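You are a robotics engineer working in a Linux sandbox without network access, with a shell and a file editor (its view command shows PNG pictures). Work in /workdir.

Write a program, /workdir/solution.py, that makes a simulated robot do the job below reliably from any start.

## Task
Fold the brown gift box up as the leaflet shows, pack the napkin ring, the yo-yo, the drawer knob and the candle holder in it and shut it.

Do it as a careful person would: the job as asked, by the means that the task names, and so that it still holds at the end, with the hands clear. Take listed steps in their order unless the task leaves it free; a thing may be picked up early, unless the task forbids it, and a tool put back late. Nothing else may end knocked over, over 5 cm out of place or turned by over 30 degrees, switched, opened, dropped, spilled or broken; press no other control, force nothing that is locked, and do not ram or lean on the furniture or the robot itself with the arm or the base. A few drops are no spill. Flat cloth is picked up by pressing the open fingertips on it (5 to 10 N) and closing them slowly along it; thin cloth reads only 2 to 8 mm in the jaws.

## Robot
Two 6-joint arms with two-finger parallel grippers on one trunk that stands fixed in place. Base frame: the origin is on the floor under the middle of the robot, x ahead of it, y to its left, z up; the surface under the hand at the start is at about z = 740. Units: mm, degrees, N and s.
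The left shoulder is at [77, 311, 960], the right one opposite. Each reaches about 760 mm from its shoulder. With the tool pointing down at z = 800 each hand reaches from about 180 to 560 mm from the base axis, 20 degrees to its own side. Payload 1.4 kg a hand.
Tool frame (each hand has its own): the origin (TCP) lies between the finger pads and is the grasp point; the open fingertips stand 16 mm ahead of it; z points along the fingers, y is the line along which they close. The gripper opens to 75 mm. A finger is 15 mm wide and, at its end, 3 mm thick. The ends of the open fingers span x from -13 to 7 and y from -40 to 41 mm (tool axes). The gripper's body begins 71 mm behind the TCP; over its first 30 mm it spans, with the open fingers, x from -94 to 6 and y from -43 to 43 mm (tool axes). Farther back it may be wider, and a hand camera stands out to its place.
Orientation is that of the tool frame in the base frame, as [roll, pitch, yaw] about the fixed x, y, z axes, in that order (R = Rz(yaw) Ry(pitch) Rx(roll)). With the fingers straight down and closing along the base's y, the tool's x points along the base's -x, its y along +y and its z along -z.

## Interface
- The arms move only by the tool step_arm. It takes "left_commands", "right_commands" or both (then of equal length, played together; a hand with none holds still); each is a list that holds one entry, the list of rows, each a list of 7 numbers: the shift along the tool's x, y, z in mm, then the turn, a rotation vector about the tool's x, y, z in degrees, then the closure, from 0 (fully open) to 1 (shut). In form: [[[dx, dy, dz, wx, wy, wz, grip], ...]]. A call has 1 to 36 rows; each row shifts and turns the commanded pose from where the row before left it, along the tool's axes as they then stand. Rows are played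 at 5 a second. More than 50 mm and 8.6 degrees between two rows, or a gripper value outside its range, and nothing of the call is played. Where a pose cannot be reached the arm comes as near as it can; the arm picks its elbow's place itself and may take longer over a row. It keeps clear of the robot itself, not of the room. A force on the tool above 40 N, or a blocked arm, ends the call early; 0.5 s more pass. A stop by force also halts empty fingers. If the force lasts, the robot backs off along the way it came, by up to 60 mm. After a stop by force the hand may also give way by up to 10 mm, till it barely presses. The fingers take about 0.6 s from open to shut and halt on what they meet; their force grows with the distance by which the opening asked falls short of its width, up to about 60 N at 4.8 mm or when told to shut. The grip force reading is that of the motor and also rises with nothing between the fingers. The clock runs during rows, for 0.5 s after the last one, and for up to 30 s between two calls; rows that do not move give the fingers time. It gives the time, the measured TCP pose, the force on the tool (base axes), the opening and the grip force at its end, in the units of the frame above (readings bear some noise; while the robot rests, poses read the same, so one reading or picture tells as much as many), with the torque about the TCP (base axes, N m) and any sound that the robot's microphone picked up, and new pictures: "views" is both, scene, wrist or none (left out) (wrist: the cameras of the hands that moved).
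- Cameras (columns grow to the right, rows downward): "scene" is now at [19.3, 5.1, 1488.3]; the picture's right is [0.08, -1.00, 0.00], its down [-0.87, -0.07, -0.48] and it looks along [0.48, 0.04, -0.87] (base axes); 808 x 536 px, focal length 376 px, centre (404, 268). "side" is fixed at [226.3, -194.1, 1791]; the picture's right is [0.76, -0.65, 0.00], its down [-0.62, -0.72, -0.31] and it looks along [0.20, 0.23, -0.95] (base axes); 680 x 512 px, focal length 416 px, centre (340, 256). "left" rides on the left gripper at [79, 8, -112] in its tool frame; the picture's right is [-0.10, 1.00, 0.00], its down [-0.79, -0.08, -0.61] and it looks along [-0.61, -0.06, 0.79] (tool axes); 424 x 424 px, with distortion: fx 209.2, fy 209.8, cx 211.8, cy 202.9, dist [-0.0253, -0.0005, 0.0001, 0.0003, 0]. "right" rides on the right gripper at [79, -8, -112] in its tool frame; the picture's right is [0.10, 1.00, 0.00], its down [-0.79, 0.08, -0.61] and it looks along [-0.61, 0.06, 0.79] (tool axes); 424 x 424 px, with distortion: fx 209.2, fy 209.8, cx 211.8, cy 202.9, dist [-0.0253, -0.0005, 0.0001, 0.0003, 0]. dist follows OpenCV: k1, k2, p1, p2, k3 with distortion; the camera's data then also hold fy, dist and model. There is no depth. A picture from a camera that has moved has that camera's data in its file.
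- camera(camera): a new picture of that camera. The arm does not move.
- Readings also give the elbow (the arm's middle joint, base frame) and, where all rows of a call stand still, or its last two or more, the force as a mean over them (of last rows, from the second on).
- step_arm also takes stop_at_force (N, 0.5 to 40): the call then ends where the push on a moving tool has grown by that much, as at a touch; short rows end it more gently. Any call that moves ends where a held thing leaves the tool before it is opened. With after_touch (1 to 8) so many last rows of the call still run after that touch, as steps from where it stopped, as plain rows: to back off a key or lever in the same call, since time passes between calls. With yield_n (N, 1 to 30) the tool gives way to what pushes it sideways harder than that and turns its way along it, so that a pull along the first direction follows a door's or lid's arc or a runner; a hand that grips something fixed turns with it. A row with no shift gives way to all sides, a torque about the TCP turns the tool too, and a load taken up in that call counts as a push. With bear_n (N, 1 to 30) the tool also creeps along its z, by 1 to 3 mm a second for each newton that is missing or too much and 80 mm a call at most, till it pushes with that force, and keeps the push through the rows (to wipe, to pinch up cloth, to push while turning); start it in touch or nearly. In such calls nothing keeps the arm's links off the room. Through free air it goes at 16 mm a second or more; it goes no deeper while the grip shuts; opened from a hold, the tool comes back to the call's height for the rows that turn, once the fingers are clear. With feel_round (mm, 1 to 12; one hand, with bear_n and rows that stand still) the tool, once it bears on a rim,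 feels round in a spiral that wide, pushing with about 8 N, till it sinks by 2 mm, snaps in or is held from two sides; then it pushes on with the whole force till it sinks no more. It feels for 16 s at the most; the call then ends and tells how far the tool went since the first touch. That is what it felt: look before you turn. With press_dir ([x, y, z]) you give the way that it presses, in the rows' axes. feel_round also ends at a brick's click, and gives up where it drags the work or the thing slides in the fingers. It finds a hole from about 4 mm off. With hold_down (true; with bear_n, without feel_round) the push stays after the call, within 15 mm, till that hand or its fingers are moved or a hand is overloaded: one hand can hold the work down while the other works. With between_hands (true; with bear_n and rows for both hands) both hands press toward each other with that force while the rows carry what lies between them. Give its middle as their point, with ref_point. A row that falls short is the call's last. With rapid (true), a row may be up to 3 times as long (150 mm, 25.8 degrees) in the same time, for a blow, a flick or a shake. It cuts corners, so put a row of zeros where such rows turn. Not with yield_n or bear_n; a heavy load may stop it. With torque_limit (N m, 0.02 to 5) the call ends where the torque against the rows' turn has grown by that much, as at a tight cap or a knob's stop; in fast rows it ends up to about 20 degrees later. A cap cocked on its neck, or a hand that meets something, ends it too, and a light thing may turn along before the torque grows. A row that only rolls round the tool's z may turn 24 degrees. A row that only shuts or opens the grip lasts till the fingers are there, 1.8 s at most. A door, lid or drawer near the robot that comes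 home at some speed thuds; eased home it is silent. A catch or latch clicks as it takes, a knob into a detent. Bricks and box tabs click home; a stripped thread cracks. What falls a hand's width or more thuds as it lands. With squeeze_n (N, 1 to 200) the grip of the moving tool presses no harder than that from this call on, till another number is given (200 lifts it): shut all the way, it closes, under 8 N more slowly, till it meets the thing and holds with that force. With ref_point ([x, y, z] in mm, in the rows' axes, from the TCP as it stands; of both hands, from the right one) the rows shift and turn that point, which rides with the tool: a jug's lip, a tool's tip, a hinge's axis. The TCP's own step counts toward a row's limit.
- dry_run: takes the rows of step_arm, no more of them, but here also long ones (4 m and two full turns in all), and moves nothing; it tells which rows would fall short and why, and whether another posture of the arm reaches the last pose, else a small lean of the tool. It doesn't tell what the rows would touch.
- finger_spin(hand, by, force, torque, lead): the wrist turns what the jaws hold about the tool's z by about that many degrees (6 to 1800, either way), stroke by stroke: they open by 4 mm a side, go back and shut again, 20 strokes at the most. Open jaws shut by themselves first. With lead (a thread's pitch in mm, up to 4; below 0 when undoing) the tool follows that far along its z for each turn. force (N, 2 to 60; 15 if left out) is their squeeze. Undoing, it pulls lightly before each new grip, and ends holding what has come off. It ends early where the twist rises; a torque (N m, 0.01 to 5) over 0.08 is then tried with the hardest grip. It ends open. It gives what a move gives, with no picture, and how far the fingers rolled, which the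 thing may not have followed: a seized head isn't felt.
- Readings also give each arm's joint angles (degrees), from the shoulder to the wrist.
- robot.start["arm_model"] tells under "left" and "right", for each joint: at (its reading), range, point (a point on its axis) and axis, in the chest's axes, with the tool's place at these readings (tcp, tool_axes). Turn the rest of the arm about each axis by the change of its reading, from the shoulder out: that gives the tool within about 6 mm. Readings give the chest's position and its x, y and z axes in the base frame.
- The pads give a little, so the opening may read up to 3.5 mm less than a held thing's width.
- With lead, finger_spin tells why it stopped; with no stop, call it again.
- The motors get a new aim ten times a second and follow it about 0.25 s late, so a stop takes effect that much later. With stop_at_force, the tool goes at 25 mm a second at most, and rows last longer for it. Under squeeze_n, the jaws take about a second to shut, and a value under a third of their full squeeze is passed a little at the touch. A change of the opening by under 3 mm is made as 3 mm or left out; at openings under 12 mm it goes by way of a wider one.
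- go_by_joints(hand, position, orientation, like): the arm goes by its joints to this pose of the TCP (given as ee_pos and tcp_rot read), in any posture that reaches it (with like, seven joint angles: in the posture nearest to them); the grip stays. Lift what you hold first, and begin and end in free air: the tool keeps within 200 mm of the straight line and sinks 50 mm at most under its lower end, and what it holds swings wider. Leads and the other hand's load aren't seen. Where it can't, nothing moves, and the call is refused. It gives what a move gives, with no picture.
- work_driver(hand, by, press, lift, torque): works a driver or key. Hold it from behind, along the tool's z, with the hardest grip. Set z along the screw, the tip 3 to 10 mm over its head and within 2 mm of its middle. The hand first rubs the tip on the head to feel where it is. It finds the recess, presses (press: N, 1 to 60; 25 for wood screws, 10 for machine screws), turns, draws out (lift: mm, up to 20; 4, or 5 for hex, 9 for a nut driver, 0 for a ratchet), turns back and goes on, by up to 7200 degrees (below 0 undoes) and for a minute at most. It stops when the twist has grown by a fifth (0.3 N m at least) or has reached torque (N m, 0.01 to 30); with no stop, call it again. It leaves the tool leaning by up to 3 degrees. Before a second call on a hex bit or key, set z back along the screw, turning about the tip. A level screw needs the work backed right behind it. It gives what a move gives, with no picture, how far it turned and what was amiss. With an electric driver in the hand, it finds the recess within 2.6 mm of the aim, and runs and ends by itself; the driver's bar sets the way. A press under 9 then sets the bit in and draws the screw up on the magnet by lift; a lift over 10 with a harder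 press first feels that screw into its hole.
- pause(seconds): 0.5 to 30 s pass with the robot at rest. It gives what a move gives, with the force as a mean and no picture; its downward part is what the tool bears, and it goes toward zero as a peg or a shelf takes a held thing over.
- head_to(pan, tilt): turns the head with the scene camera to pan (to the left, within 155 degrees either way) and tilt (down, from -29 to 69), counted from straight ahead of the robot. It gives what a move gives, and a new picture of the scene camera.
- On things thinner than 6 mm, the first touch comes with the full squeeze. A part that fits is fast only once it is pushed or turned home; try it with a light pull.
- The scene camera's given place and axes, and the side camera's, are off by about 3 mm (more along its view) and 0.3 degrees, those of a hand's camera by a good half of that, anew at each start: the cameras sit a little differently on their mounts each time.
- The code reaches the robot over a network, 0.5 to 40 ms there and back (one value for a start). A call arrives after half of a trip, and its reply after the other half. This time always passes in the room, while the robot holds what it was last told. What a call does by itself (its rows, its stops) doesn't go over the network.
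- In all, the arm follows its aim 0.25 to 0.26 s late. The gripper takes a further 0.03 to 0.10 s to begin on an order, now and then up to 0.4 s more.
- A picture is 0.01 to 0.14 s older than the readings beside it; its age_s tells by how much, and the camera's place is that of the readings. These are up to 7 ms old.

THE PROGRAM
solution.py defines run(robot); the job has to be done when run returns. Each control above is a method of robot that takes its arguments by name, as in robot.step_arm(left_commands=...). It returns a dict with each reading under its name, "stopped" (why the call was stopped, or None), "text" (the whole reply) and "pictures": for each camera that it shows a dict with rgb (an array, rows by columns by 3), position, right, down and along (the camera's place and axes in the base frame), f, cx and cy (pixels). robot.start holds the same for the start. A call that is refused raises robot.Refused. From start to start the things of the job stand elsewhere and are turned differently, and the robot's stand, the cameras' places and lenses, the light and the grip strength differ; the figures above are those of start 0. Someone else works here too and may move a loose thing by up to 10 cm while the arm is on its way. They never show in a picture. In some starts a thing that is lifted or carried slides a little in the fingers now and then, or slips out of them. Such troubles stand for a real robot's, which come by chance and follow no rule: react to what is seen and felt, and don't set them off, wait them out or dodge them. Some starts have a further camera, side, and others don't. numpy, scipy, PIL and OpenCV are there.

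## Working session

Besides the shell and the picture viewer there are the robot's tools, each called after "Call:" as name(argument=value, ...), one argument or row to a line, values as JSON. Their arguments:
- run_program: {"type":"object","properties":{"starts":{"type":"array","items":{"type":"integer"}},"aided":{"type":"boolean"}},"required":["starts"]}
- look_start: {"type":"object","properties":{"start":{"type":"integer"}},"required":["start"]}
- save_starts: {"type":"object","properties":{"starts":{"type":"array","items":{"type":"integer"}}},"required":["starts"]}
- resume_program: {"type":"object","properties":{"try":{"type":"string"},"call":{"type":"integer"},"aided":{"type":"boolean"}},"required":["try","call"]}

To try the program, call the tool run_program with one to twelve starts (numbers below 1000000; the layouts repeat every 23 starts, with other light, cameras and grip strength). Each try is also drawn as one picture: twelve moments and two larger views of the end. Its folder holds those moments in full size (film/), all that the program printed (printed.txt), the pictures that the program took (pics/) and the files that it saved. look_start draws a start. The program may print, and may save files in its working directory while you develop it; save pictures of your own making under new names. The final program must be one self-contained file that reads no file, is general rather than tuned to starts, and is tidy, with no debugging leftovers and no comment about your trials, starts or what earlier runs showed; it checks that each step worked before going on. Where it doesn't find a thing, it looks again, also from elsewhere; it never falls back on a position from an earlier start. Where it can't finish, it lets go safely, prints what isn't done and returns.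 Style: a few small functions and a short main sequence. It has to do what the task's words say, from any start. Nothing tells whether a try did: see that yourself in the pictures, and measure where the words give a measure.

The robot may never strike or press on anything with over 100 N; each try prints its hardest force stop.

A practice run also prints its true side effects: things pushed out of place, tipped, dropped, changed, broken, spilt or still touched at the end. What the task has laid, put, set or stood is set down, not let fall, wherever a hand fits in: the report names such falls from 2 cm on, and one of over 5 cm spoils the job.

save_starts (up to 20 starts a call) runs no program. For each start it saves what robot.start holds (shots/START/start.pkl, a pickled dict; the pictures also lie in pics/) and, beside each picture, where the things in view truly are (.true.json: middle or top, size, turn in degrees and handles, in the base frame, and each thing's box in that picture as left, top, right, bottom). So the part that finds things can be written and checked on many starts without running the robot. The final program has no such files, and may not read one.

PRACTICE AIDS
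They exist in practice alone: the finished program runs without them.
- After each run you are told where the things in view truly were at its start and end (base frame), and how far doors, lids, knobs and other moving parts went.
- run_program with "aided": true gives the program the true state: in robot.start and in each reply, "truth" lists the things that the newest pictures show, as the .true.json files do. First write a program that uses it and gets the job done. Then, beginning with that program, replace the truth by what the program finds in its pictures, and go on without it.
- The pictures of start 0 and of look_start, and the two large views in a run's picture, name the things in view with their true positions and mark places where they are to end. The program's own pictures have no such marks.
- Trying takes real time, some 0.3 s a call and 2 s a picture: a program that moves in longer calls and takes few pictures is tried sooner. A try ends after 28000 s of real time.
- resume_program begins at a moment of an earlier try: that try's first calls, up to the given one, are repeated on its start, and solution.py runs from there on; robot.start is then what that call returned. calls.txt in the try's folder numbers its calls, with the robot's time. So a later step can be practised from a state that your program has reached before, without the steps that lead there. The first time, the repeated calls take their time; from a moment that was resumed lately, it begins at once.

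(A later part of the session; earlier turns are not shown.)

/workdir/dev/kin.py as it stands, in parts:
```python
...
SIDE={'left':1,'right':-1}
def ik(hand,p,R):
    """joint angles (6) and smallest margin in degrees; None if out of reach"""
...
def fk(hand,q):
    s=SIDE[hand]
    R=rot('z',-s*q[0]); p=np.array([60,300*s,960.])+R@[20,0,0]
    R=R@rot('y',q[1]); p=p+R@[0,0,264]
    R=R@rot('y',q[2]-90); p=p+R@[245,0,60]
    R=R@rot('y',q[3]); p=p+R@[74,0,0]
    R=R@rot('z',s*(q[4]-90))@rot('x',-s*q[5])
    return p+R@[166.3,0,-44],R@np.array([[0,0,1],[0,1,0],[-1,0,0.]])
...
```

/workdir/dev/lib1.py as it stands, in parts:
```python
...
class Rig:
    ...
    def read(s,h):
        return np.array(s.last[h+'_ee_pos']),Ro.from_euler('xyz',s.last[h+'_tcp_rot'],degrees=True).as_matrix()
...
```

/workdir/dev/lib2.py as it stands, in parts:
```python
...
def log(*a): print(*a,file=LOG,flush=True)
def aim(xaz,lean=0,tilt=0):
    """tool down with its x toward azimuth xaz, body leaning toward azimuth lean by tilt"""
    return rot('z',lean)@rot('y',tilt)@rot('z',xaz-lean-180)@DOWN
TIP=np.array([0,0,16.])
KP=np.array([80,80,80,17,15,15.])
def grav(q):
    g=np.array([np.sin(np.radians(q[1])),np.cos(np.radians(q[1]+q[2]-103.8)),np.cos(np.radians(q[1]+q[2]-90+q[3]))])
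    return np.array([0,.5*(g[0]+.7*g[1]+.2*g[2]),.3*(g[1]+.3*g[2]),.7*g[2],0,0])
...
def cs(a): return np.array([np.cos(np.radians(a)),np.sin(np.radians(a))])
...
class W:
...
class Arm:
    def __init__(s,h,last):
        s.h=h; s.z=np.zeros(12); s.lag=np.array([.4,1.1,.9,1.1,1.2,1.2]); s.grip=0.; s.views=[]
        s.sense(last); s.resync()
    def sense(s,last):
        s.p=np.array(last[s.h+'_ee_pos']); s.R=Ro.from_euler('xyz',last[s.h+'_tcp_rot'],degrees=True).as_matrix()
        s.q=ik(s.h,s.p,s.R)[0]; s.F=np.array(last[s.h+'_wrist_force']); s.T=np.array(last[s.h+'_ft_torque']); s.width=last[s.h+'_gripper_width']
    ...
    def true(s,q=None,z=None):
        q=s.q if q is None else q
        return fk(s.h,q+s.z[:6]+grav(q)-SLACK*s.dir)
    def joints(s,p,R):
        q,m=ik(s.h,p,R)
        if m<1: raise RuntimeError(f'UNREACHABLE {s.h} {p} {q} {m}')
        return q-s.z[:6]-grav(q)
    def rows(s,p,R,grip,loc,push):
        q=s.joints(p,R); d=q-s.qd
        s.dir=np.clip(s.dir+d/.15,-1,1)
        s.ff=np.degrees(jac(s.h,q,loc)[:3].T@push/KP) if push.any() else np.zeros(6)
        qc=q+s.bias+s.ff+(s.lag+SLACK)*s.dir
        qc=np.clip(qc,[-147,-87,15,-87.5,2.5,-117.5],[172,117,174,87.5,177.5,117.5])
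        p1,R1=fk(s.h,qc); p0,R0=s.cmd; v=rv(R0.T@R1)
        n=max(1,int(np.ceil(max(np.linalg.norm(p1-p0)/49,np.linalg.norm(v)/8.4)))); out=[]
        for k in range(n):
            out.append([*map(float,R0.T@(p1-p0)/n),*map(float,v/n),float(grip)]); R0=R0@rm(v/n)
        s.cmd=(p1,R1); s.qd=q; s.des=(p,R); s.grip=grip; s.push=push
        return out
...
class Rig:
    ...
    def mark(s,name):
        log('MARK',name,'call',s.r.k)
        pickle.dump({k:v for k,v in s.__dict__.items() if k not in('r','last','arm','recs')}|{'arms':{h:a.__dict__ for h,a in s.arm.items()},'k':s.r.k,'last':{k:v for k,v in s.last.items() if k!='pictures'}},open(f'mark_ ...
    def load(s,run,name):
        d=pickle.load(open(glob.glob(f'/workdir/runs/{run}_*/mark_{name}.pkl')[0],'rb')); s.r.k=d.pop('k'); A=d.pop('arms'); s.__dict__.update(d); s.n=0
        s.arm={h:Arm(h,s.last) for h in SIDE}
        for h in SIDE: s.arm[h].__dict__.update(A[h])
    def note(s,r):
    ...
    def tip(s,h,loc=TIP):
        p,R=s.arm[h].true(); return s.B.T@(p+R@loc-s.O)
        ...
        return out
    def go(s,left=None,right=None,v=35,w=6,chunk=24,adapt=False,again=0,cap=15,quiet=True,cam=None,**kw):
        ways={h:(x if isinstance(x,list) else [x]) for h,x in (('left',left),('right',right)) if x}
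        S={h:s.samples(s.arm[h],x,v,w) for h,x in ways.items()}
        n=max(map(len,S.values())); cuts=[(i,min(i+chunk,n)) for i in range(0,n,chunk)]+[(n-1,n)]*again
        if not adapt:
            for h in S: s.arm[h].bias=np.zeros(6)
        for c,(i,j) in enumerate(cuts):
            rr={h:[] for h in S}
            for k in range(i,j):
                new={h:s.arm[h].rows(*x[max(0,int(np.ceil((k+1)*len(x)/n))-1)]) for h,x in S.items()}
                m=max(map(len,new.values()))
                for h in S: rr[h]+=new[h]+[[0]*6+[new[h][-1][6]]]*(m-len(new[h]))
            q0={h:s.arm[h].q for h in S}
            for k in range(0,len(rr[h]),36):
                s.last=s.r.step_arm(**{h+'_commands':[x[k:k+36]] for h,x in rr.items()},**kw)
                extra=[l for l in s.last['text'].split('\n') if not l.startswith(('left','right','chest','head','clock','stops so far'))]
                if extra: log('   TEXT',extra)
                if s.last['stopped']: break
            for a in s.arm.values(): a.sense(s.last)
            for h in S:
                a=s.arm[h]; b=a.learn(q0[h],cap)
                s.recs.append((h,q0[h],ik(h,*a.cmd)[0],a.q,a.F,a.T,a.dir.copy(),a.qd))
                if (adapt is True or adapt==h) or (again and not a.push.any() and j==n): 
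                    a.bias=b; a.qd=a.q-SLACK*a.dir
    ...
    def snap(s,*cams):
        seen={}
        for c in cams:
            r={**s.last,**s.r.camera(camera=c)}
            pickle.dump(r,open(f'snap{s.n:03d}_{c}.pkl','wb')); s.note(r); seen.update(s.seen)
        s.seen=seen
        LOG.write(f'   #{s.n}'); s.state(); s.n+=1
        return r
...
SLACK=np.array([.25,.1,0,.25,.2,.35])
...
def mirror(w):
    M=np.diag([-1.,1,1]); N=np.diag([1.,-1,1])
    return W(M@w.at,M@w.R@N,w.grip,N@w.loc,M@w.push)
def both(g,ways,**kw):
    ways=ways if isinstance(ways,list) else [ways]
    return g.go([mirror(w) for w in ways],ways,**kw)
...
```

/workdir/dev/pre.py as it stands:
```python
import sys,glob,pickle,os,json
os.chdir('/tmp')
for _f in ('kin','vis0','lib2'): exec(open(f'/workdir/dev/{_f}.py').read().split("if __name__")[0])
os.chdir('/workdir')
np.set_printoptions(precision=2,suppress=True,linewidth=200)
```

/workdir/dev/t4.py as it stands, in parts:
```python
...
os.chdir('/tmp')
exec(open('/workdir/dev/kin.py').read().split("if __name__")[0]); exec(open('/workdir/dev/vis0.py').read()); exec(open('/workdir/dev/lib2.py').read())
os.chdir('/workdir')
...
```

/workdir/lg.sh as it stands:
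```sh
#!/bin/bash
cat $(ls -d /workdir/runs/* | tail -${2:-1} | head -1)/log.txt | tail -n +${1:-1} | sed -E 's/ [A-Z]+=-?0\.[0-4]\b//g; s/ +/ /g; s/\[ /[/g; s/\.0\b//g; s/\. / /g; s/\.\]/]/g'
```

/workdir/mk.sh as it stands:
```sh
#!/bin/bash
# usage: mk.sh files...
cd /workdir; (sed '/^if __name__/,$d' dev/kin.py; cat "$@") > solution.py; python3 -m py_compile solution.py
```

View /workdir/v/m.png

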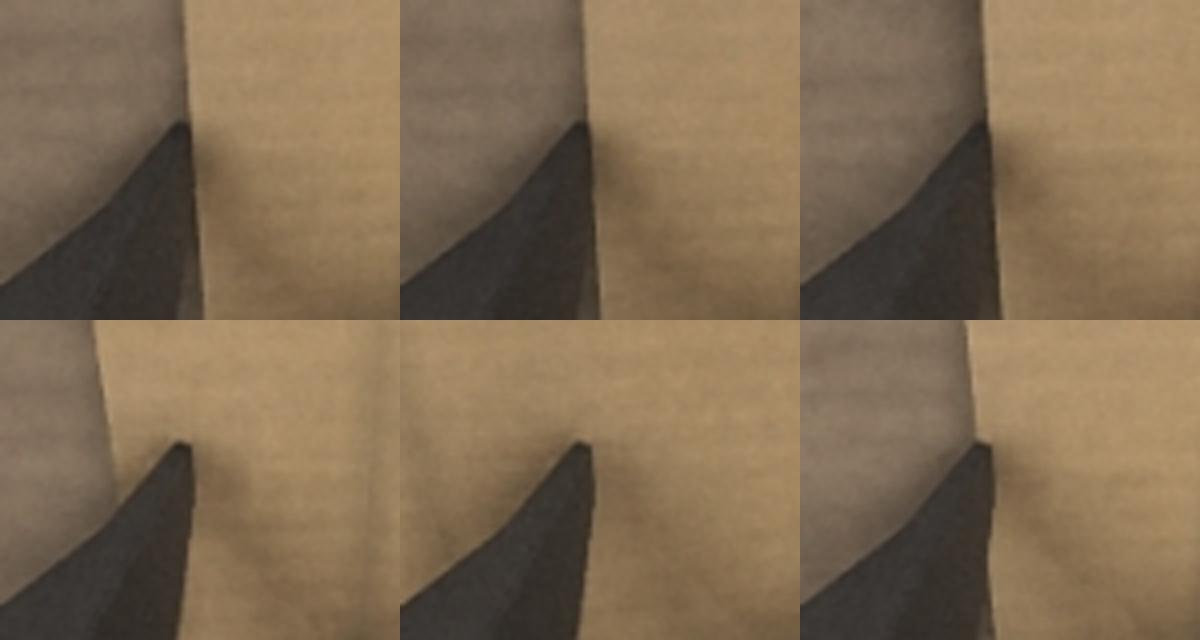

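```bash
cd /workdir && python3 - <<'E'
s=open('dev/lib2.py').read()
s=s.replace("s.grip=0.; s.views=[]","s.grip=0.; s.views=[]; s.dz=0.")
s=s.replace("return fk(s.h,q+s.z[:6]+grav(q)-SLACK*s.dir)","p,R=fk(s.h,q+s.z[:6]+grav(q)-SLACK*s.dir); return p+[0,0,s.dz],R")
s=s.replace("q,m=ik(s.h,p,R)\n        if m<1","q,m=ik(s.h,p-[0,0,s.dz],R)\n        if m<1")
s+='''
def level(g,h,loc,z):
    a=g.arm[h]; d=z-g.tip(h,loc)[2]; a.dz+=d; a.des=(a.des[0]+[0,0,d],a.des[1]); log('dz',h,round(a.dz,1))
'''
open('dev/lib2.py','w').write(s)
E
cat > dev/e5.py <<'E'
def run(robot):
    g=Rig(robot); g.load('018','cal'); g.frozen=1
    A=aim(-90,0,12); F=[0,-38.7,16.]
    both(g,W([146,0,20],A,0,F),again=1)
    both(g,W([144,0,0],A,0,F,push=(0,0,-6)),v=6)
    level(g,'left',F,0); level(g,'right',F,0)
    both(g,W([144,0,0],A,0,F,push=(0,0,-5)),v=6)
    both(g,W([128,0,0],A,0,F,push=(0,0,-5)),v=4); g.snap('right')
    both(g,W([128,0,0],A,0,F,push=(-10,0,-4)),v=5); g.snap('right'); g.mark('sq')
    both(g,W([128,0,10],A,0,F,push=(-10,0,0)),v=3); g.snap('right','left')
    for f in (13,16,19):
        both(g,W([128,0,12],A,0,F,push=(-f,0,0)),v=3); g.snap('right','left')
    both(g,W([160,0,30],A,0,F),v=8); g.snap('right','left')
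E
./mk.sh dev/vis0.py dev/lib2.py dev/e5.py
```

```text
(no output)
```

Call:
resume_program(
  try="018_start3",
  call=10,
  aided=true,
)

```text
start 3: the program ran to its end; ended at 20 s after 23 calls; force stops 0; side effects: none; picture: runs/021_start3/film.png
truly, at the start (base frame, mm): brown gift box middle [391.0, -45.0, 741.0], turned -92.0 degrees; napkin ring middle [543.0, 216.0, 754.0], turned -150.0 degrees; brown gift box inside top [393.0, -45.0, 743.0], turned -92.0 degrees; yo-yo middle [321.0, 174.0, 754.0], turned -76.0 degrees; drawer knob middle [587.0, -268.0, 753.0], turned -73.0 degrees; candle holder middle [376.0, -261.0, 753.0], turned 103.0 degrees; brown gift box left front ear middle [308.0, 71.0, 741.0], turned to -0.0 degrees (shut 90.0, open 0.0); brown gift box right front ear middle [301.0, -157.0, 741.0], turned to -0.0 degrees (shut 90.0, open 0.0); brown gift box inner wall middle [256.0, -42.0, 741.0], turned to -0.0 degrees (shut 90.0, open 0.0); brown gift box left side middle [394.0, 69.0, 741.0], turned to 0.0 degrees (shut 90.0, open 0.0); brown gift box wall top middle [281.0, -42.0, 741.0], turned to -0.0 degrees (shut 90.0, open 0.0); brown gift box right side middle [388.0, -159.0, 741.0], turned to 0.0 degrees (shut 90.0, open 0.0); brown gift box front wall middle [307.0, -43.0, 741.0], turned to -0.0 degrees (shut 90.0, open 0.0); brown gift box right back ear middle [472.0, -161.0, 741.0], turned to 0.0 degrees (shut 90.0, open 0.0); brown gift box left back ear middle [478.0, 66.0, 741.0], turned to 0.0 degrees (shut 90.0, open 0.0); brown gift box back wall middle [476.0, -48.0, 741.0], turned to -0.0 degrees (shut 90.0, open 0.0)
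truly, at the end (base frame, mm): brown gift box middle [402.0, -2.0, 742.0], turned -95.0 degrees; napkin ring middle [543.0, 216.0, 754.0], turned -150.0 degrees; brown gift box inside top [404.0, -2.0, 743.0], turned -95.0 degrees; yo-yo middle [321.0, 174.0, 754.0], turned -76.0 degrees; drawer knob middle [587.0, -268.0, 753.0], turned -73.0 degrees; candle holder middle [376.0, -261.0, 753.0], turned 103.0 degrees; brown gift box right side middle [393.0, -116.0, 742.0], turned to -0.1 degrees (shut 90.0, open 0.0); brown gift box left side middle [411.0, 112.0, 742.0], turned to -0.0 degrees (shut 90.0, open 0.0); brown gift box left front ear middle [325.0, 119.0, 742.0], turned to 0.0 degrees (shut 90.0, open 0.0); brown gift box right front ear middle [306.0, -108.0, 742.0], turned to 0.1 degrees (shut 90.0, open 0.0); brown gift box right back ear middle [476.0, -122.0, 742.0], turned to 0.1 degrees (shut 90.0, open 0.0); brown gift box front wall middle [318.0, 5.0, 742.0], turned to 0.0 degrees (shut 90.0, open 0.0); brown gift box left back ear middle [494.0, 105.0, 742.0], turned to 0.1 degrees (shut 90.0, open 0.0); brown gift box wall top middle [292.0, 7.0, 742.0], turned to 0.0 degrees (shut 90.0, open 0.0); brown gift box back wall middle [486.0, -8.0, 742.0], turned to -0.0 degrees (shut 90.0, open 0.0); brown gift box inner wall middle [267.0, 9.0, 742.0], turned to 0.0 degrees (shut 90.0, open 0.0)
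truly, parts that move: brown gift box left front ear turns from 90 (shut) to 0 (open) degrees: -0 at the start, -0 to -0 on the way, 0 at the end; brown gift box right front ear turns from 90 (shut) to 0 (open) degrees: -0 at the start, -0 to 0.1 on the way, 0.1 at the end; brown gift box inner wall turns from 90 (shut) to 0 (open) degrees: -0 at the start, -0 to -0 on the way, 0 at the end; brown gift box left side turns from 90 (shut) to 0 (open) degrees: 0 at the start, 0 to 0 on the way, -0 at the end; brown gift box wall top turns from 90 (shut) to 0 (open) degrees: -0 at the start, -0 to -0 on the way, 0 at the end; brown gift box right side turns from 90 (shut) to 0 (open) degrees: 0 at the start, -0.1 to 0 on the way, -0.1 at the end; brown gift box front wall turns from 90 (shut) to 0 (open) degrees: -0 at the start, -0 to -0 on the way, 0 at the end; brown gift box right back ear turns from 90 (shut) to 0 (open) degrees: 0 at the start, 0 to 0.1 on the way, 0.1 at the end
```

```bash
cd /workdir && ./lg.sh
```

```text
9 | l [-150 -7 24] e[-4 -7 4] F[-1 -4 0] w75 | r [150 -10 22] e[4 -10 2] F[0 -3 -1] w75
11 | l [-149 -5 -3] e[-5 -5 -3] F[-0 1 9] w74 | r [149 -7 -7] e[5 -7 -7] F[1 1 6] w75
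dz left -11.4
dz right 7.1
12 | l [-151 -8 -13] e[-7 -8 -13] F[-1 -0 -1] w75 | r [149 -8 -0] e[5 -8 -0] F[1 0 9] w75
13 | l [-136 -7 -11] e[-8 -7 -11] F[-2 -4 2] w75 | r [147 -6 -1] e[19 -6 -1] F[4 -2 6] w75
 #0 BOX [391, -46, 742] -92 0 
14 | l [-97 -3 -5] e[31 -3 -5] F[-1 -2 1] w75 | r [101 -3 1] e[-27 -3 1] F[2 -3 1] w75
 #1 BOX [401, -6, 742] -94 0 
MARK sq call 18
16 | l [-88 4 16] e[40 4 6] F[-1 0 -2] w75 | r [92 5 15] e[-36 5 5] F[0 -0 -2] w75
 #2 BOX [402, -2, 742] -95 0 
17 | l [-79 4 22] e[49 4 10] F[0 0 -1] w75 | r [82 5 20] e[-46 5 8] F[0 0 -2] w75
 #3 BOX [402, -2, 742] -95 0 
17 | l [-74 4 24] e[54 4 12] F[-3 0 -2] w74 | r [78 5 22] e[-50 5 10] F[2 1 -2] w75
 #4 BOX [402, -2, 742] -95 0 
18 | l [-73 4 25] e[55 4 13] F[-6 1 -2] w74 | r [77 5 23] e[-51 5 11] F[5 -0 -1] w74
 #5 BOX [402, -2, 742] -95 0 
20 | l [-159 -7 27] e[1 -7 -3] F[1 3 -2] w75 | r [156 -5 27] e[-4 -5 -3] F[-1 3 -1] w75
 #6 BOX [402, -2, 742] -95 0 
```

```bash
cd /workdir && cat > dev/e6.py <<'E'
def run(robot):
    g=Rig(robot); g.snap('scene'); D=[]
    rs=np.random.RandomState(2); k=0; x=np.array([110,-20,100,-90,-30,20.])
    while k<45:
        sc=[1,.3,.1][k%3]
        y=x+sc*rs.uniform(-1,1,6)*[50,80,60,40,50,20]
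        if not(95<y[0]<190 and -110<y[1]<110 and 60<y[2]<160 and -150<y[3]<-30 and -100<y[4]<20 and 0<y[5]<45): continue
        w=W(y[:3],aim(*y[3:]),1)
        if min(ik(h,g.O+g.B@x.at-g.B@x.R@TIP,g.B@x.R)[1] for h,x in (('left',mirror(w)),('right',w)))<6: continue
        x=y; q0={h:g.arm[h].q for h in SIDE}; both(g,w); k+=1; q1={h:g.arm[h].q for h in SIDE}
        r=g.r.pause(seconds=.6)
        for h in SIDE:
            a=g.arm[h]; a.sense(r); D.append((h,q0[h],q1[h],a.q,ik(h,*a.cmd)[0],a.qd,a.dir.copy(),a.F,a.T))
    pickle.dump(D,open('fric.pkl','wb'))
E
./mk.sh dev/vis0.py dev/lib2.py dev/e6.py
```

```text
(no output)
```

Call:
run_program(
  starts=[3],
  aided=true,
)

```text
start 3: the program ran to its end; ended at 100 s after 91 calls; force stops 0; side effects: none; picture: runs/022_start3/film.png
truly, at the start (base frame, mm): brown gift box middle [391.0, -45.0, 741.0], turned -92.0 degrees; napkin ring middle [543.0, 216.0, 754.0], turned -150.0 degrees; brown gift box inside top [393.0, -45.0, 743.0], turned -92.0 degrees; yo-yo middle [321.0, 174.0, 754.0], turned -76.0 degrees; drawer knob middle [587.0, -268.0, 753.0], turned -73.0 degrees; candle holder middle [376.0, -261.0, 753.0], turned 103.0 degrees; brown gift box left front ear middle [308.0, 71.0, 741.0], turned to -0.0 degrees (shut 90.0, open 0.0); brown gift box right front ear middle [301.0, -157.0, 741.0], turned to -0.0 degrees (shut 90.0, open 0.0); brown gift box inner wall middle [256.0, -42.0, 741.0], turned to -0.0 degrees (shut 90.0, open 0.0); brown gift box left side middle [394.0, 69.0, 741.0], turned to 0.0 degrees (shut 90.0, open 0.0); brown gift box wall top middle [281.0, -42.0, 741.0], turned to -0.0 degrees (shut 90.0, open 0.0); brown gift box right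 side middle [388.0, -159.0, 741.0], turned to 0.0 degrees (shut 90.0, open 0.0); brown gift box front wall middle [307.0, -43.0, 741.0], turned to -0.0 degrees (shut 90.0, open 0.0); brown gift box right back ear middle [472.0, -161.0, 741.0], turned to 0.0 degrees (shut 90.0, open 0.0); brown gift box left back ear middle [478.0, 66.0, 741.0], turned to 0.0 degrees (shut 90.0, open 0.0); brown gift box back wall middle [476.0, -48.0, 741.0], turned to -0.0 degrees (shut 90.0, open 0.0)
truly, at the end (base frame, mm): brown gift box middle [391.0, -45.0, 741.0], turned -92.0 degrees; napkin ring middle [543.0, 216.0, 754.0], turned -150.0 degrees; brown gift box inside top [393.0, -45.0, 743.0], turned -92.0 degrees; yo-yo middle [321.0, 174.0, 754.0], turned -76.0 degrees; drawer knob middle [587.0, -268.0, 753.0], turned -73.0 degrees; candle holder middle [376.0, -261.0, 753.0], turned 103.0 degrees; brown gift box left side middle [394.0, 69.0, 741.0], turned to 0.0 degrees (shut 90.0, open 0.0); brown gift box right side middle [388.0, -159.0, 741.0], turned to 0.0 degrees (shut 90.0, open 0.0); brown gift box right front ear middle [301.0, -157.0, 741.0], turned to -0.0 degrees (shut 90.0, open 0.0); brown gift box left front ear middle [308.0, 71.0, 741.0], turned to -0.0 degrees (shut 90.0, open 0.0); brown gift box left back ear middle [478.0, 66.0, 741.0], turned to 0.0 degrees (shut 90.0, open 0.0); brown gift box right back ear middle [472.0, -161.0, 741.0], turned to 0.0 degrees (shut 90.0, open 0.0); brown gift box front wall middle [307.0, -43.0, 741.0], turned to -0.0 degrees (shut 90.0, open 0.0); brown gift box wall top middle [281.0, -42.0, 741.0], turned to -0.0 degrees (shut 90.0, open 0.0); brown gift box inner wall middle [256.0, -42.0, 741.0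], turned to -0.0 degrees (shut 90.0, open 0.0); brown gift box back wall middle [476.0, -48.0, 741.0], turned to -0.0 degrees (shut 90.0, open 0.0)
truly, parts that move: brown gift box left front ear turns from 90 (shut) to 0 (open) degrees: -0 at the start, -0 to -0 on the way, -0 at the end; brown gift box right front ear turns from 90 (shut) to 0 (open) degrees: -0 at the start, -0 to -0 on the way, -0 at the end; brown gift box inner wall turns from 90 (shut) to 0 (open) degrees: -0 at the start, -0 to -0 on the way, -0 at the end; brown gift box left side turns from 90 (shut) to 0 (open) degrees: 0 at the start, 0 to 0 on the way, 0 at the end; brown gift box wall top turns from 90 (shut) to 0 (open) degrees: -0 at the start, -0 to -0 on the way, -0 at the end; brown gift box right side turns from 90 (shut) to 0 (open) degrees: 0 at the start, 0 to 0 on the way, 0 at the end; brown gift box front wall turns from 90 (shut) to 0 (open) degrees: -0 at the start, -0 to -0 on the way, -0 at the end; brown gift box right back ear turns from 90 (shut) to 0 (open) degrees: 0 at the start, 0 to 0 on the way, 0 at the end
```

```bash
cd /workdir && cat > dev/t9.py <<'E'
exec(open('dev/pre.py').read())
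D=pickle.load(open(sorted(glob.glob('runs/*/fric.pkl'))[-1],'rb'))
from PIL import Image,ImageDraw
im=Image.new('RGB',(1500,800),'white'); d=ImageDraw.Draw(im)
for r,H in enumerate(SIDE):
    A=[x for x in D if x[0]==H]
    q0,q1,q2,qc,qd,dr=[np.array([x[i] for x in A]) for i in range(1,7)]
    print(H,'settle',abs(q2-q1).mean(0),abs(q2-q1).max(0))
    for j in range(6):
        X=np.arcsinh((q2-q0)[:,j]); Y=(qc-q2)[:,j]; cx,cy=125+250*j,200+400*r
        d.line([cx-110,cy,cx+110,cy],'gray'); d.line([cx,cy-180,cx,cy+180],'gray')
        for k in(-2,-1,1,2): d.line([cx-110,cy-70*k,cx+110,cy-70*k],'#ddd')
        for x,y,s in zip(X,Y,dr[:,j]): d.ellipse([cx+x*25-3,cy-y*70-3,cx+x*25+3,cy-y*70+3],'red' if s>0 else 'blue')
im.save('v/m.png')
E
python3 dev/t9.py
```

```text
left settle [0.06 0.17 0.19 0.88 0.41 0.76] [0.31 0.64 0.67 2.8  1.65 2.24]
right settle [0.07 0.13 0.15 0.78 0.44 0.75] [0.33 0.58 0.63 3.03 1.42 2.17]
```

View /workdir/v/m.png

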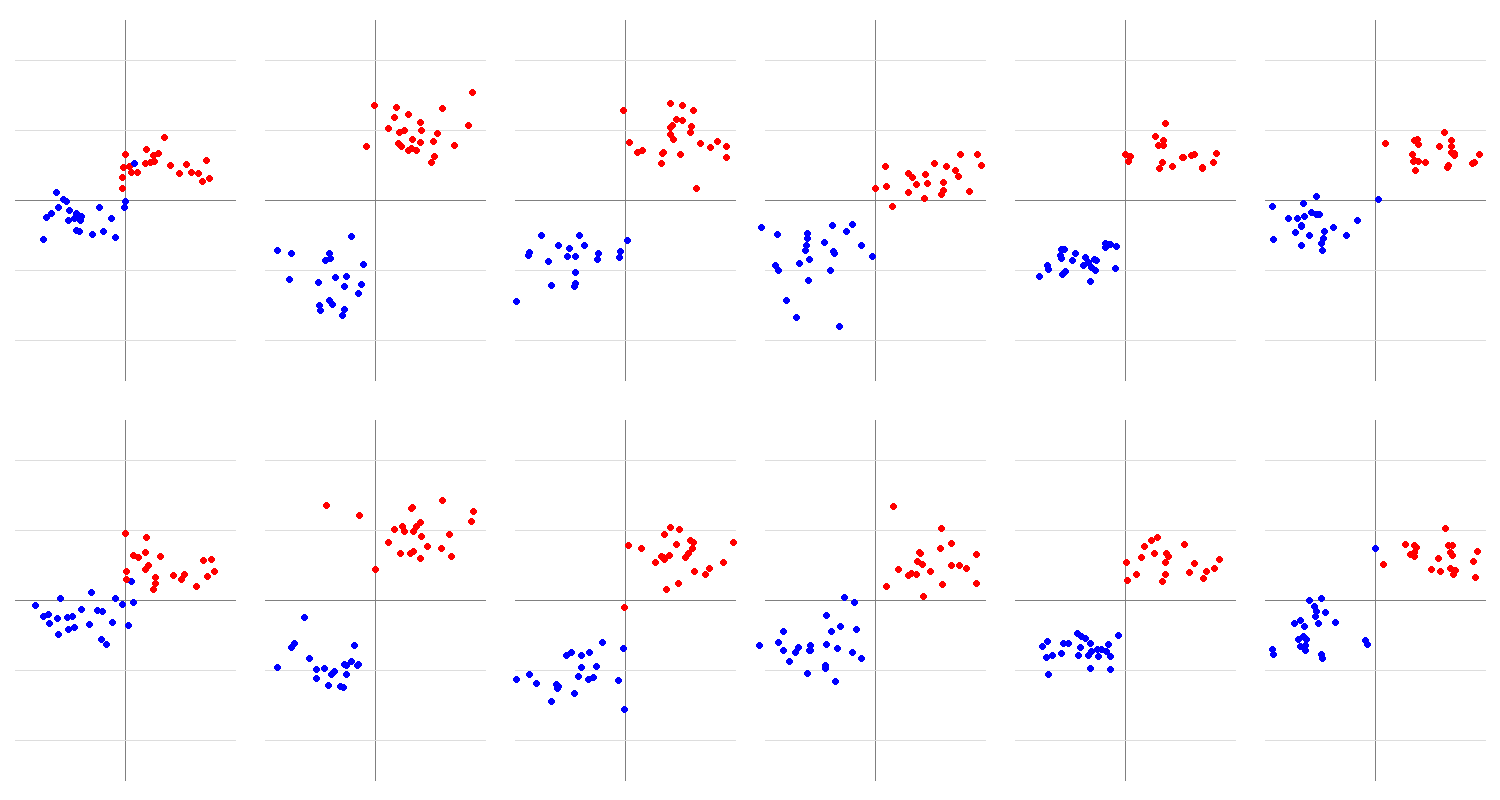

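```bash
cd /workdir && python3 - <<'E'
s=open('dev/lib2.py').read()
s=s.replace("np.array([.4,1.1,.9,1.1,1.2,1.2])","np.array(LAG)").replace("KP=np.array([80","LAG=[.33,1.05,.85,.55,.7,.5]\nKP=np.array([80")
s=s.replace("cam=None,**kw):","cam=None,hold=2,**kw):")
s=s.replace("            q0={h:s.arm[h].q for h in S}\n","            for h in S: rr[h]+=[[0]*6+[rr[h][-1][6]]]*(hold if j==n or adapt else 0)\n            q0={h:s.arm[h].q for h in S}\n")
s=s.replace("for h in SIDE: s.arm[h].__dict__.update(A[h])","for h in SIDE: s.arm[h].__dict__.update(A[h]); s.arm[h].lag=np.array(LAG)")
s=s.replace("def level(g,h,loc,z):\n    a=g.arm[h];","def level(g,h,z):\n    a=g.arm[h]; loc=a.loc;")
s=s.replace("s.grip=grip; s.push=push","s.grip=grip; s.push=push; s.loc=loc")
open('dev/lib2.py','w').write(s)
E
sed -i "s/level(g,'left',F,0); level(g,'right',F,0)/level(g,'left',0); level(g,'right',0)/" dev/e5.py
./mk.sh dev/vis0.py dev/lib2.py dev/e5.py
```

```text
(no output)
```

Call:
resume_program(
  try="018_start3",
  call=10,
  aided=true,
)

```text
start 3: the program ran to its end; ended at 24 s after 23 calls; force stops 0; side effects: none; picture: runs/023_start3/film.png
truly, at the start (base frame, mm): brown gift box middle [391.0, -45.0, 741.0], turned -92.0 degrees; napkin ring middle [543.0, 216.0, 754.0], turned -150.0 degrees; brown gift box inside top [393.0, -45.0, 743.0], turned -92.0 degrees; yo-yo middle [321.0, 174.0, 754.0], turned -76.0 degrees; drawer knob middle [587.0, -268.0, 753.0], turned -73.0 degrees; candle holder middle [376.0, -261.0, 753.0], turned 103.0 degrees; brown gift box left front ear middle [308.0, 71.0, 741.0], turned to -0.0 degrees (shut 90.0, open 0.0); brown gift box right front ear middle [301.0, -157.0, 741.0], turned to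 -0.0 degrees (shut 90.0, open 0.0); brown gift box inner wall middle [256.0, -42.0, 741.0], turned to -0.0 degrees (shut 90.0, open 0.0); brown gift box left side middle [394.0, 69.0, 741.0], turned to 0.0 degrees (shut 90.0, open 0.0); brown gift box wall top middle [281.0, -42.0, 741.0], turned to -0.0 degrees (shut 90.0, open 0.0); brown gift box right side middle [388.0, -159.0, 741.0], turned to 0.0 degrees (shut 90.0, open 0.0); brown gift box front wall middle [307.0, -43.0, 741.0], turned to -0.0 degrees (shut 90.0, open 0.0); brown gift box right back ear middle [472.0, -161.0, 741.0], turned to 0.0 degrees (shut 90.0, open 0.0); brown gift box left back ear middle [478.0, 66.0, 741.0], turned to 0.0 degrees (shut 90.0, open 0.0); brown gift box back wall middle [476.0, -48.0, 741.0], turned to -0.0 degrees (shut 90.0, open 0.0)
truly, at the end (base frame, mm): brown gift box middle [397.0, -43.0, 742.0], turned -90.0 degrees; napkin ring middle [543.0, 216.0, 754.0], turned -150.0 degrees; brown gift box inside top [399.0, -43.0, 743.0], turned -90.0 degrees; yo-yo middle [321.0, 174.0, 754.0], turned -76.0 degrees; drawer knob middle [587.0, -268.0, 753.0], turned -73.0 degrees; candle holder middle [376.0, -261.0, 753.0], turned 103.0 degrees; brown gift box left side middle [398.0, 71.0, 742.0], turned to 0.7 degrees (shut 90.0, open 0.0); brown gift box right side middle [397.0, -158.0, 742.0], turned to 0.3 degrees (shut 90.0, open 0.0); brown gift box right front ear middle [310.0, -157.0, 742.0], turned to 0.6 degrees (shut 90.0, open 0.0); brown gift box left front ear middle [311.0, 71.0, 742.0], turned to 0.2 degrees (shut 90.0, open 0.0); brown gift box left back ear middle [481.0, 70.0, 742.0], turned to 0.4 degrees (shut 90.0, open 0.0); brown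 gift box right back ear middle [480.0, -158.0, 742.0], turned to -0.0 degrees (shut 90.0, open 0.0); brown gift box front wall middle [313.0, -43.0, 742.0], turned to 0.3 degrees (shut 90.0, open 0.0); brown gift box back wall middle [481.0, -44.0, 742.0], turned to -0.2 degrees (shut 90.0, open 0.0); brown gift box wall top middle [287.0, -43.0, 742.0], turned to 0.1 degrees (shut 90.0, open 0.0); brown gift box left lid wing middle [564.0, 59.0, 742.0], turned to 0.2 degrees (shut 90.0, open 0.0)
truly, parts that move: brown gift box left front ear turns from 90 (shut) to 0 (open) degrees: -0 at the start, -0 to 0.2 on the way, 0.2 at the end; brown gift box right front ear turns from 90 (shut) to 0 (open) degrees: -0 at the start, -0 to 0.6 on the way, 0.6 at the end; brown gift box inner wall turns from 90 (shut) to 0 (open) degrees: -0 at the start, -0 to -0 on the way, -0 at the end; brown gift box left side turns from 90 (shut) to 0 (open) degrees: 0 at the start, 0 to 0.7 on the way, 0.7 at the end; brown gift box wall top turns from 90 (shut) to 0 (open) degrees: -0 at the start, -0 to 0.1 on the way, 0.1 at the end; brown gift box right side turns from 90 (shut) to 0 (open) degrees: 0 at the start, 0 to 0.3 on the way, 0.3 at the end; brown gift box front wall turns from 90 (shut) to 0 (open) degrees: -0 at the start, -0 to 0.3 on the way, 0.3 at the end; brown gift box right back ear turns from 90 (shut) to 0 (open) degrees: 0 at the start, 0 to 0 on the way, -0 at the end
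```

```bash
cd /workdir && ./lg.sh
```

```text
10 | l [-148 -4 21] e[-2 -4 1] F[-2 -4 0] w75 | r [146 -3 21] e[-0 -3 1] F[2 -3 1] w75
12 | l [-149 -8 -3] e[-5 -8 -3] F[-1 0 8] w74 | r [147 -11 -7] e[3 -11 -7] F[0 0 6] w75
dz left 3
dz right 6.6
13 | l [-149 -8 -0] e[-5 -8 -0] F[-2 -1 8] w74 | r [147 -11 -0] e[3 -11 -0] F[2 -2 8] w75
15 | l [-146 -6 -0] e[-18 -6 -0] F[-5 -4 6] w75 | r [145 -10 -1] e[17 -10 -1] F[3 -3 7] w75
 #0 BOX [391, -45, 741] -92 0 
16 | l [-140 -6 0] e[-12 -6 0] F[-11 -4 4] w75 | r [135 -9 -0] e[7 -9 -0] F[10 -3 4] w75
 #1 BOX [392, -43, 742] -92 0 
MARK sq call 18
18 | l [-139 -6 8] e[-11 -6 -2] F[-9 2 -3] w75 | r [135 -9 8] e[7 -9 -2] F[9 -1 -3] w75
 #2 BOX [392, -44, 748] -92 0 
20 | l [-138 -6 8] e[-10 -6 -4] F[-13 -0 -2] w75 | r [134 -7 11] e[6 -7 -1] F[12 1 -2] w75
 #3 BOX [392, -43, 750] -91 1 
21 | l [-137 -7 9] e[-9 -7 -3] F[-15 -0 -2] w75 | r [134 -9 12] e[6 -9 -0] F[14 -1 -2] w75
 #4 BOX [391, -44, 751] -91 1 
22 | l [-136 -9 11] e[-8 -9 -1] F[-16 -0 -2] w75 | r [134 -10 12] e[6 -10 -0] F[17 -1 -2] w75
 #5 BOX [389, -44, 752] -91 1 
24 | l [-159 -4 27] e[1 -4 -3] F[1 4 -1] w75 | r [156 -2 27] e[-4 -2 -3] F[-1 3 -1] w75
 #6 BOX [397, -43, 742] -90 0 
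```

```bash
cd /workdir && cat > dev/e5.py <<'E'
def run(robot):
    g=Rig(robot); g.load('023','sq'); g.frozen=1
    F=[0,-38.7,16.]
    for a,t,f in ((6,2,12),(12,-5,12),(18,-10,12),(26,-12,10),(35,-8,8),(50,5,6)):
        x,z=45*cs(a)
        both(g,W([87+x,0,z],aim(-90,0,t),0,F,push=(-f,0,-1)),v=3,w=3); g.snap('right','left')
    g.snap('scene')
    both(g,W([160,0,30],aim(-90,0,12),0,F),v=8); g.snap('right','left')
E
./mk.sh dev/vis0.py dev/lib2.py dev/e5.py
```

```text
(no output)
```

Call:
resume_program(
  try="023_start3",
  call=18,
  aided=true,
)

```text
start 3: the program ran to its end; ended at 26 s after 22 calls; force stops 0; side effects: sample holder is still touched; picture: runs/024_start3/film.png
truly, at the start (base frame, mm): brown gift box middle [391.0, -45.0, 741.0], turned -92.0 degrees; napkin ring middle [543.0, 216.0, 754.0], turned -150.0 degrees; brown gift box inside top [393.0, -45.0, 743.0], turned -92.0 degrees; yo-yo middle [321.0, 174.0, 754.0], turned -76.0 degrees; drawer knob middle [587.0, -268.0, 753.0], turned -73.0 degrees; candle holder middle [376.0, -261.0, 753.0], turned 103.0 degrees; brown gift box left front ear middle [308.0, 71.0, 741.0], turned to -0.0 degrees (shut 90.0, open 0.0); brown gift box right front ear middle [301.0, -157.0, 741.0], turned to -0.0 degrees (shut 90.0, open 0.0); brown gift box inner wall middle [256.0, -42.0, 741.0], turned to -0.0 degrees (shut 90.0, open 0.0); brown gift box left side middle [394.0, 69.0, 741.0], turned to 0.0 degrees (shut 90.0, open 0.0); brown gift box wall top middle [281.0, -42.0, 741.0], turned to -0.0 degrees (shut 90.0, open 0.0); brown gift box right side middle [388.0, -159.0, 741.0], turned to 0.0 degrees (shut 90.0, open 0.0); brown gift box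 front wall middle [307.0, -43.0, 741.0], turned to -0.0 degrees (shut 90.0, open 0.0); brown gift box right back ear middle [472.0, -161.0, 741.0], turned to 0.0 degrees (shut 90.0, open 0.0); brown gift box left back ear middle [478.0, 66.0, 741.0], turned to 0.0 degrees (shut 90.0, open 0.0); brown gift box back wall middle [476.0, -48.0, 741.0], turned to -0.0 degrees (shut 90.0, open 0.0)
truly, at the end (base frame, mm): brown gift box middle [392.0, -42.0, 742.0], turned -92.0 degrees; napkin ring middle [543.0, 216.0, 754.0], turned -150.0 degrees; brown gift box inside top [394.0, -42.0, 743.0], turned -92.0 degrees; yo-yo middle [321.0, 174.0, 754.0], turned -76.0 degrees; drawer knob middle [587.0, -268.0, 753.0], turned -73.0 degrees; candle holder middle [376.0, -261.0, 753.0], turned 102.0 degrees; brown gift box right side middle [388.0, -157.0, 742.0], turned to 0.9 degrees (shut 90.0, open 0.0); brown gift box left side middle [395.0, 72.0, 742.0], turned to 0.9 degrees (shut 90.0, open 0.0); brown gift box right front ear middle [302.0, -154.0, 742.0], turned to 0.0 degrees (shut 90.0, open 0.0); brown gift box left front ear middle [309.0, 74.0, 742.0], turned to 0.0 degrees (shut 90.0, open 0.0); brown gift box left back ear middle [479.0, 69.0, 742.0], turned to 0.1 degrees (shut 90.0, open 0.0); brown gift box right back ear middle [472.0, -159.0, 742.0], turned to 0.0 degrees (shut 90.0, open 0.0); brown gift box front wall middle [308.0, -40.0, 742.0], turned to 0.0 degrees (shut 90.0, open 0.0); brown gift box left lid wing middle [561.0, 56.0, 742.0], turned to -0.0 degrees (shut 90.0, open 0.0); brown gift box wall top middle [282.0, -39.0, 742.0], turned to -0.0 degrees (shut 90.0, open 0.0); brown gift box back wall middle [476.0, -45.0, 741.0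], turned to -0.0 degrees (shut 90.0, open 0.0)
truly, parts that move: brown gift box left front ear turns from 90 (shut) to 0 (open) degrees: -0 at the start, -0 to -0 on the way, 0 at the end; brown gift box right front ear turns from 90 (shut) to 0 (open) degrees: -0 at the start, -0 to -0 on the way, 0 at the end; brown gift box inner wall turns from 90 (shut) to 0 (open) degrees: -0 at the start, -0 to -0 on the way, -0 at the end; brown gift box left side turns from 90 (shut) to 0 (open) degrees: 0 at the start, 0 to 4.3 on the way, 0.9 at the end; brown gift box wall top turns from 90 (shut) to 0 (open) degrees: -0 at the start, -0 to -0 on the way, -0 at the end; brown gift box right side turns from 90 (shut) to 0 (open) degrees: 0 at the start, 0 to 2.9 on the way, 0.9 at the end; brown gift box front wall turns from 90 (shut) to 0 (open) degrees: -0 at the start, -0 to -0 on the way, 0 at the end; brown gift box right back ear turns from 90 (shut) to 0 (open) degrees: 0 at the start, 0 to 0 on the way, 0 at the end
```

```bash
cd /workdir && ./lg.sh
```

```text
 TEXT ['stopped in row 4 (left hand): the arm was blocked (hand on something outside); the commanded pose is now the measured one']
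18 | l [-143 -5 1] e[-11 -5 -4] F[2 3 2] w75 | r [139 -8 -0] e[7 -8 -5] F[-1 4 2] w75
STOP
 #0 BOX [392, -44, 742] -92 0 
19 | l [-142 -5 7] e[-11 -5 -2] F[-9 -3 1] w75 | r [134 -9 6] e[3 -9 -4] F[7 -3 1] w75
 #1 BOX [392, -41, 745] -92 0 LS=4 RS=3
 TEXT ['stopped in row 1 (left hand): the arm was blocked (hand on something outside); the commanded pose is now the measured one']
20 | l [-144 -6 8] e[-14 -6 -6] F[-1 -0 -0] w75 | r [135 -10 6] e[6 -10 -8] F[1 -1 -0] w75
STOP
 #2 BOX [392, -42, 745] -92 1 LS=4 RS=3
 TEXT ['stopped in row 3 (left hand): the arm was blocked (hand on something outside); the commanded pose is now the measured one']
21 | l [-144 -5 10] e[-16 -5 -10] F[1 1 0] w75 | r [134 -9 8] e[7 -9 -11] F[-1 2 -0] w75
STOP
 #3 BOX [392, -42, 742] -92 0 
22 | l [-137 -6 11] e[-13 -6 -14] F[-2 -4 0] w75 | r [123 -6 12] e[-1 -6 -14] F[1 -3 1] w75
 #4 BOX [392, -42, 742] -92 0 
24 | l [-140 -9 17] e[-24 -9 -17] F[2 3 -1] w75 | r [127 -12 19] e[11 -12 -15] F[-2 3 -2] w75
 #5 BOX [392, -42, 742] -92 0 
 #6 BOX [392, -42, 742] -92 0 
26 | l [-214 -11 9] e[-54 -11 -21] F[1 4 -1] w75 | r [197 -17 14] e[37 -17 -16] F[-1 3 -2] w75
 #7 BOX [392, -42, 742] -92 0 
```

View /workdir/runs/024_start3/film.png

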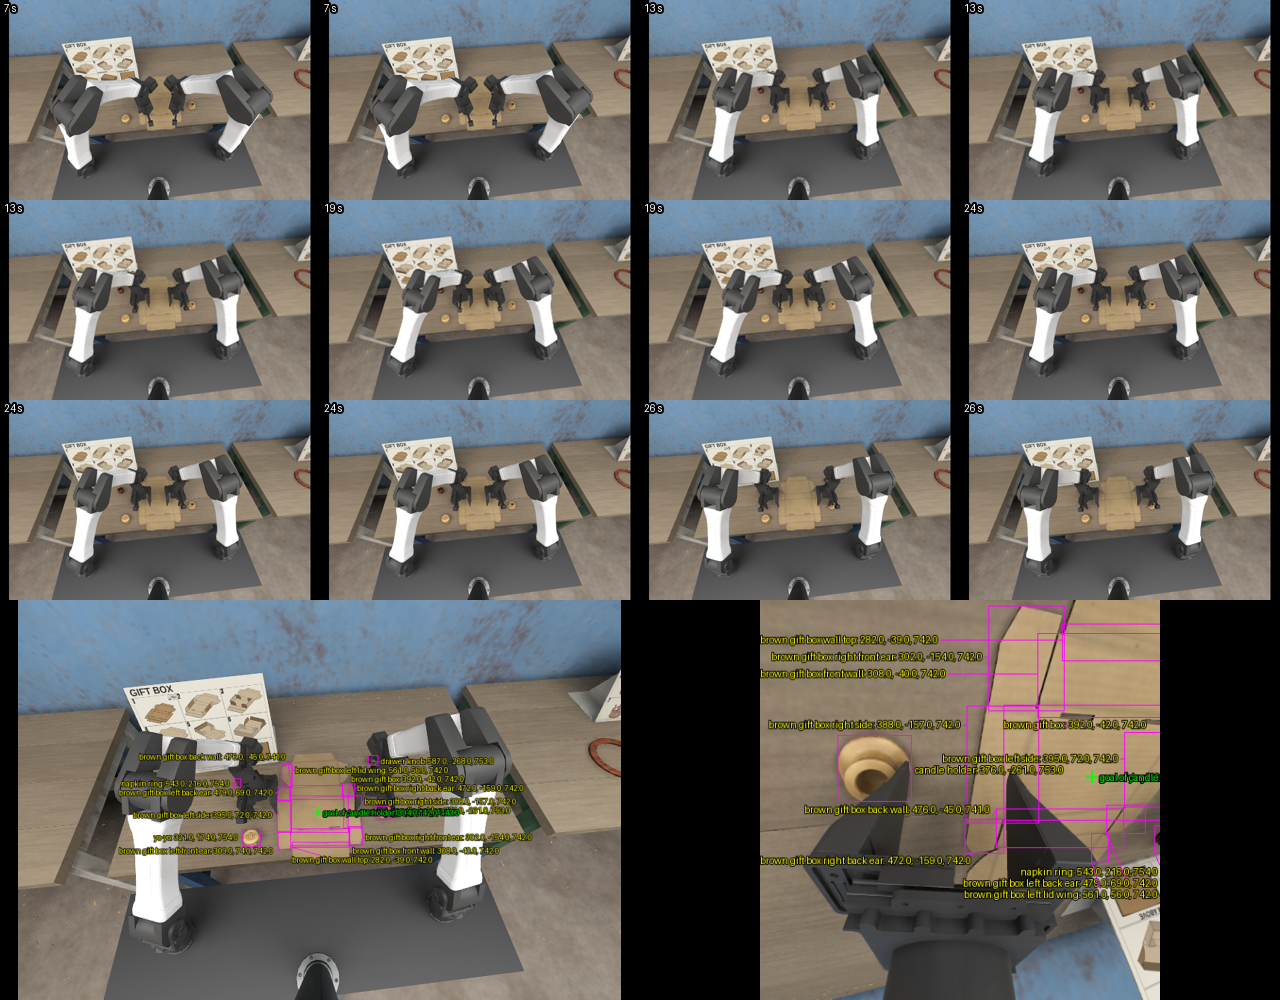

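```bash
cd /workdir && cat runs/024_start3/calls.txt | tail -25 | cut -c1-200; python3 - <<'E'
exec(open('dev/pre.py').read())
for h,q0,qc,q,F,T,dr,qd in pickle.load(open('runs/024_start3/recs2.pkl','rb')): print(h[0],'cmd',qc.round(0),'q',q.round(0),'des',qd.round(0))
E
```

```text
16 14.8 s camera
17 16.5 s step_arm
18 16.6 s camera
19 17.7 s step_arm
20 17.7 s camera
21 17.7 s camera
22 18.9 s step_arm
23 18.9 s camera
24 18.9 s camera
25 19.6 s step_arm
26 19.6 s camera
27 19.6 s camera
28 20.6 s step_arm
29 20.6 s camera
30 20.6 s camera
31 21.6 s step_arm
32 21.6 s camera
33 21.6 s camera
34 23.6 s step_arm
35 23.6 s camera
36 23.6 s camera
37 23.6 s camera
38 25.8 s step_arm
39 25.8 s camera
40 25.9 s camera
l cmd [38. 53. 76. 42. 83. 35.] q [33. 51. 83. 44. 86. 30.] des [35. 53. 79. 47. 89. 32.]
r cmd [28. 42. 97. 32. 83. 26.] q [ 22.  41. 103.  34.  86.  21.] des [25. 42. 99. 36. 90. 23.]
l cmd [41. 57. 69. 49. 89. 37.] q [34. 52. 80. 48. 90. 31.] des [37. 56. 71. 54. 95. 34.]
r cmd [31. 45. 92. 37. 90. 29.] q [ 25.  41. 100.  37.  90.  23.] des [27. 44. 94. 41. 96. 26.]
l cmd [42. 60. 63. 54. 94. 39.] q [34. 52. 80. 48. 90. 31.] des [39. 60. 65. 60. 99. 36.]
r cmd [33. 47. 88. 41. 94. 31.] q [ 25.  41. 100.  37.  90.  23.] des [ 30.  46.  90.  46. 100.  29.]
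l cmd [43. 62. 59. 59. 96. 40.] q [34. 52. 79. 49. 91. 31.] des [ 40.  61.  61.  63. 101.  37.]
r cmd [33. 48. 86. 44. 97. 32.] q [26. 41. 99. 38. 91. 24.] des [ 30.  47.  88.  48. 102.  30.]
l cmd [41. 59. 63. 57. 94. 38.] q [35. 52. 78. 49. 91. 32.] des [39. 58. 65. 60. 98. 36.]
r cmd [32. 45. 89. 44. 95. 31.] q [27. 42. 98. 39. 91. 25.] des [29. 44. 90. 47. 99. 29.]
l cmd [36. 48. 77. 46. 83. 33.] q [30. 47. 85. 43. 80. 27.] des [35. 50. 76. 50. 87. 33.]
r cmd [26. 37. 98. 37. 83. 24.] q [ 21.  37. 103.  35.  80.  20.] des [25. 38. 97. 40. 87. 24.]
l cmd [27. 42. 90. 40. 79. 25.] q [20. 44. 94. 40. 77. 18.] des [28. 43. 90. 41. 80. 25.]
r cmd [ 16.  33. 107.  34.  79.  15.] q [ 10.  35. 109.  34.  77.   9.] des [ 16.  34. 106.  35.  80.  15.]
```

```bash
cd /workdir && python3 - <<'E'
s=open('dev/lib2.py').read()
s=s.replace("if not l.startswith(('left','right','chest','head','clock','stops so far'))]","if l.split(':')[0] not in s.last and not l.startswith('stops so far')]")
open('dev/lib2.py','w').write(s)
E
./mk.sh dev/vis0.py dev/lib2.py dev/e5.py
```

```text
(no output)
```

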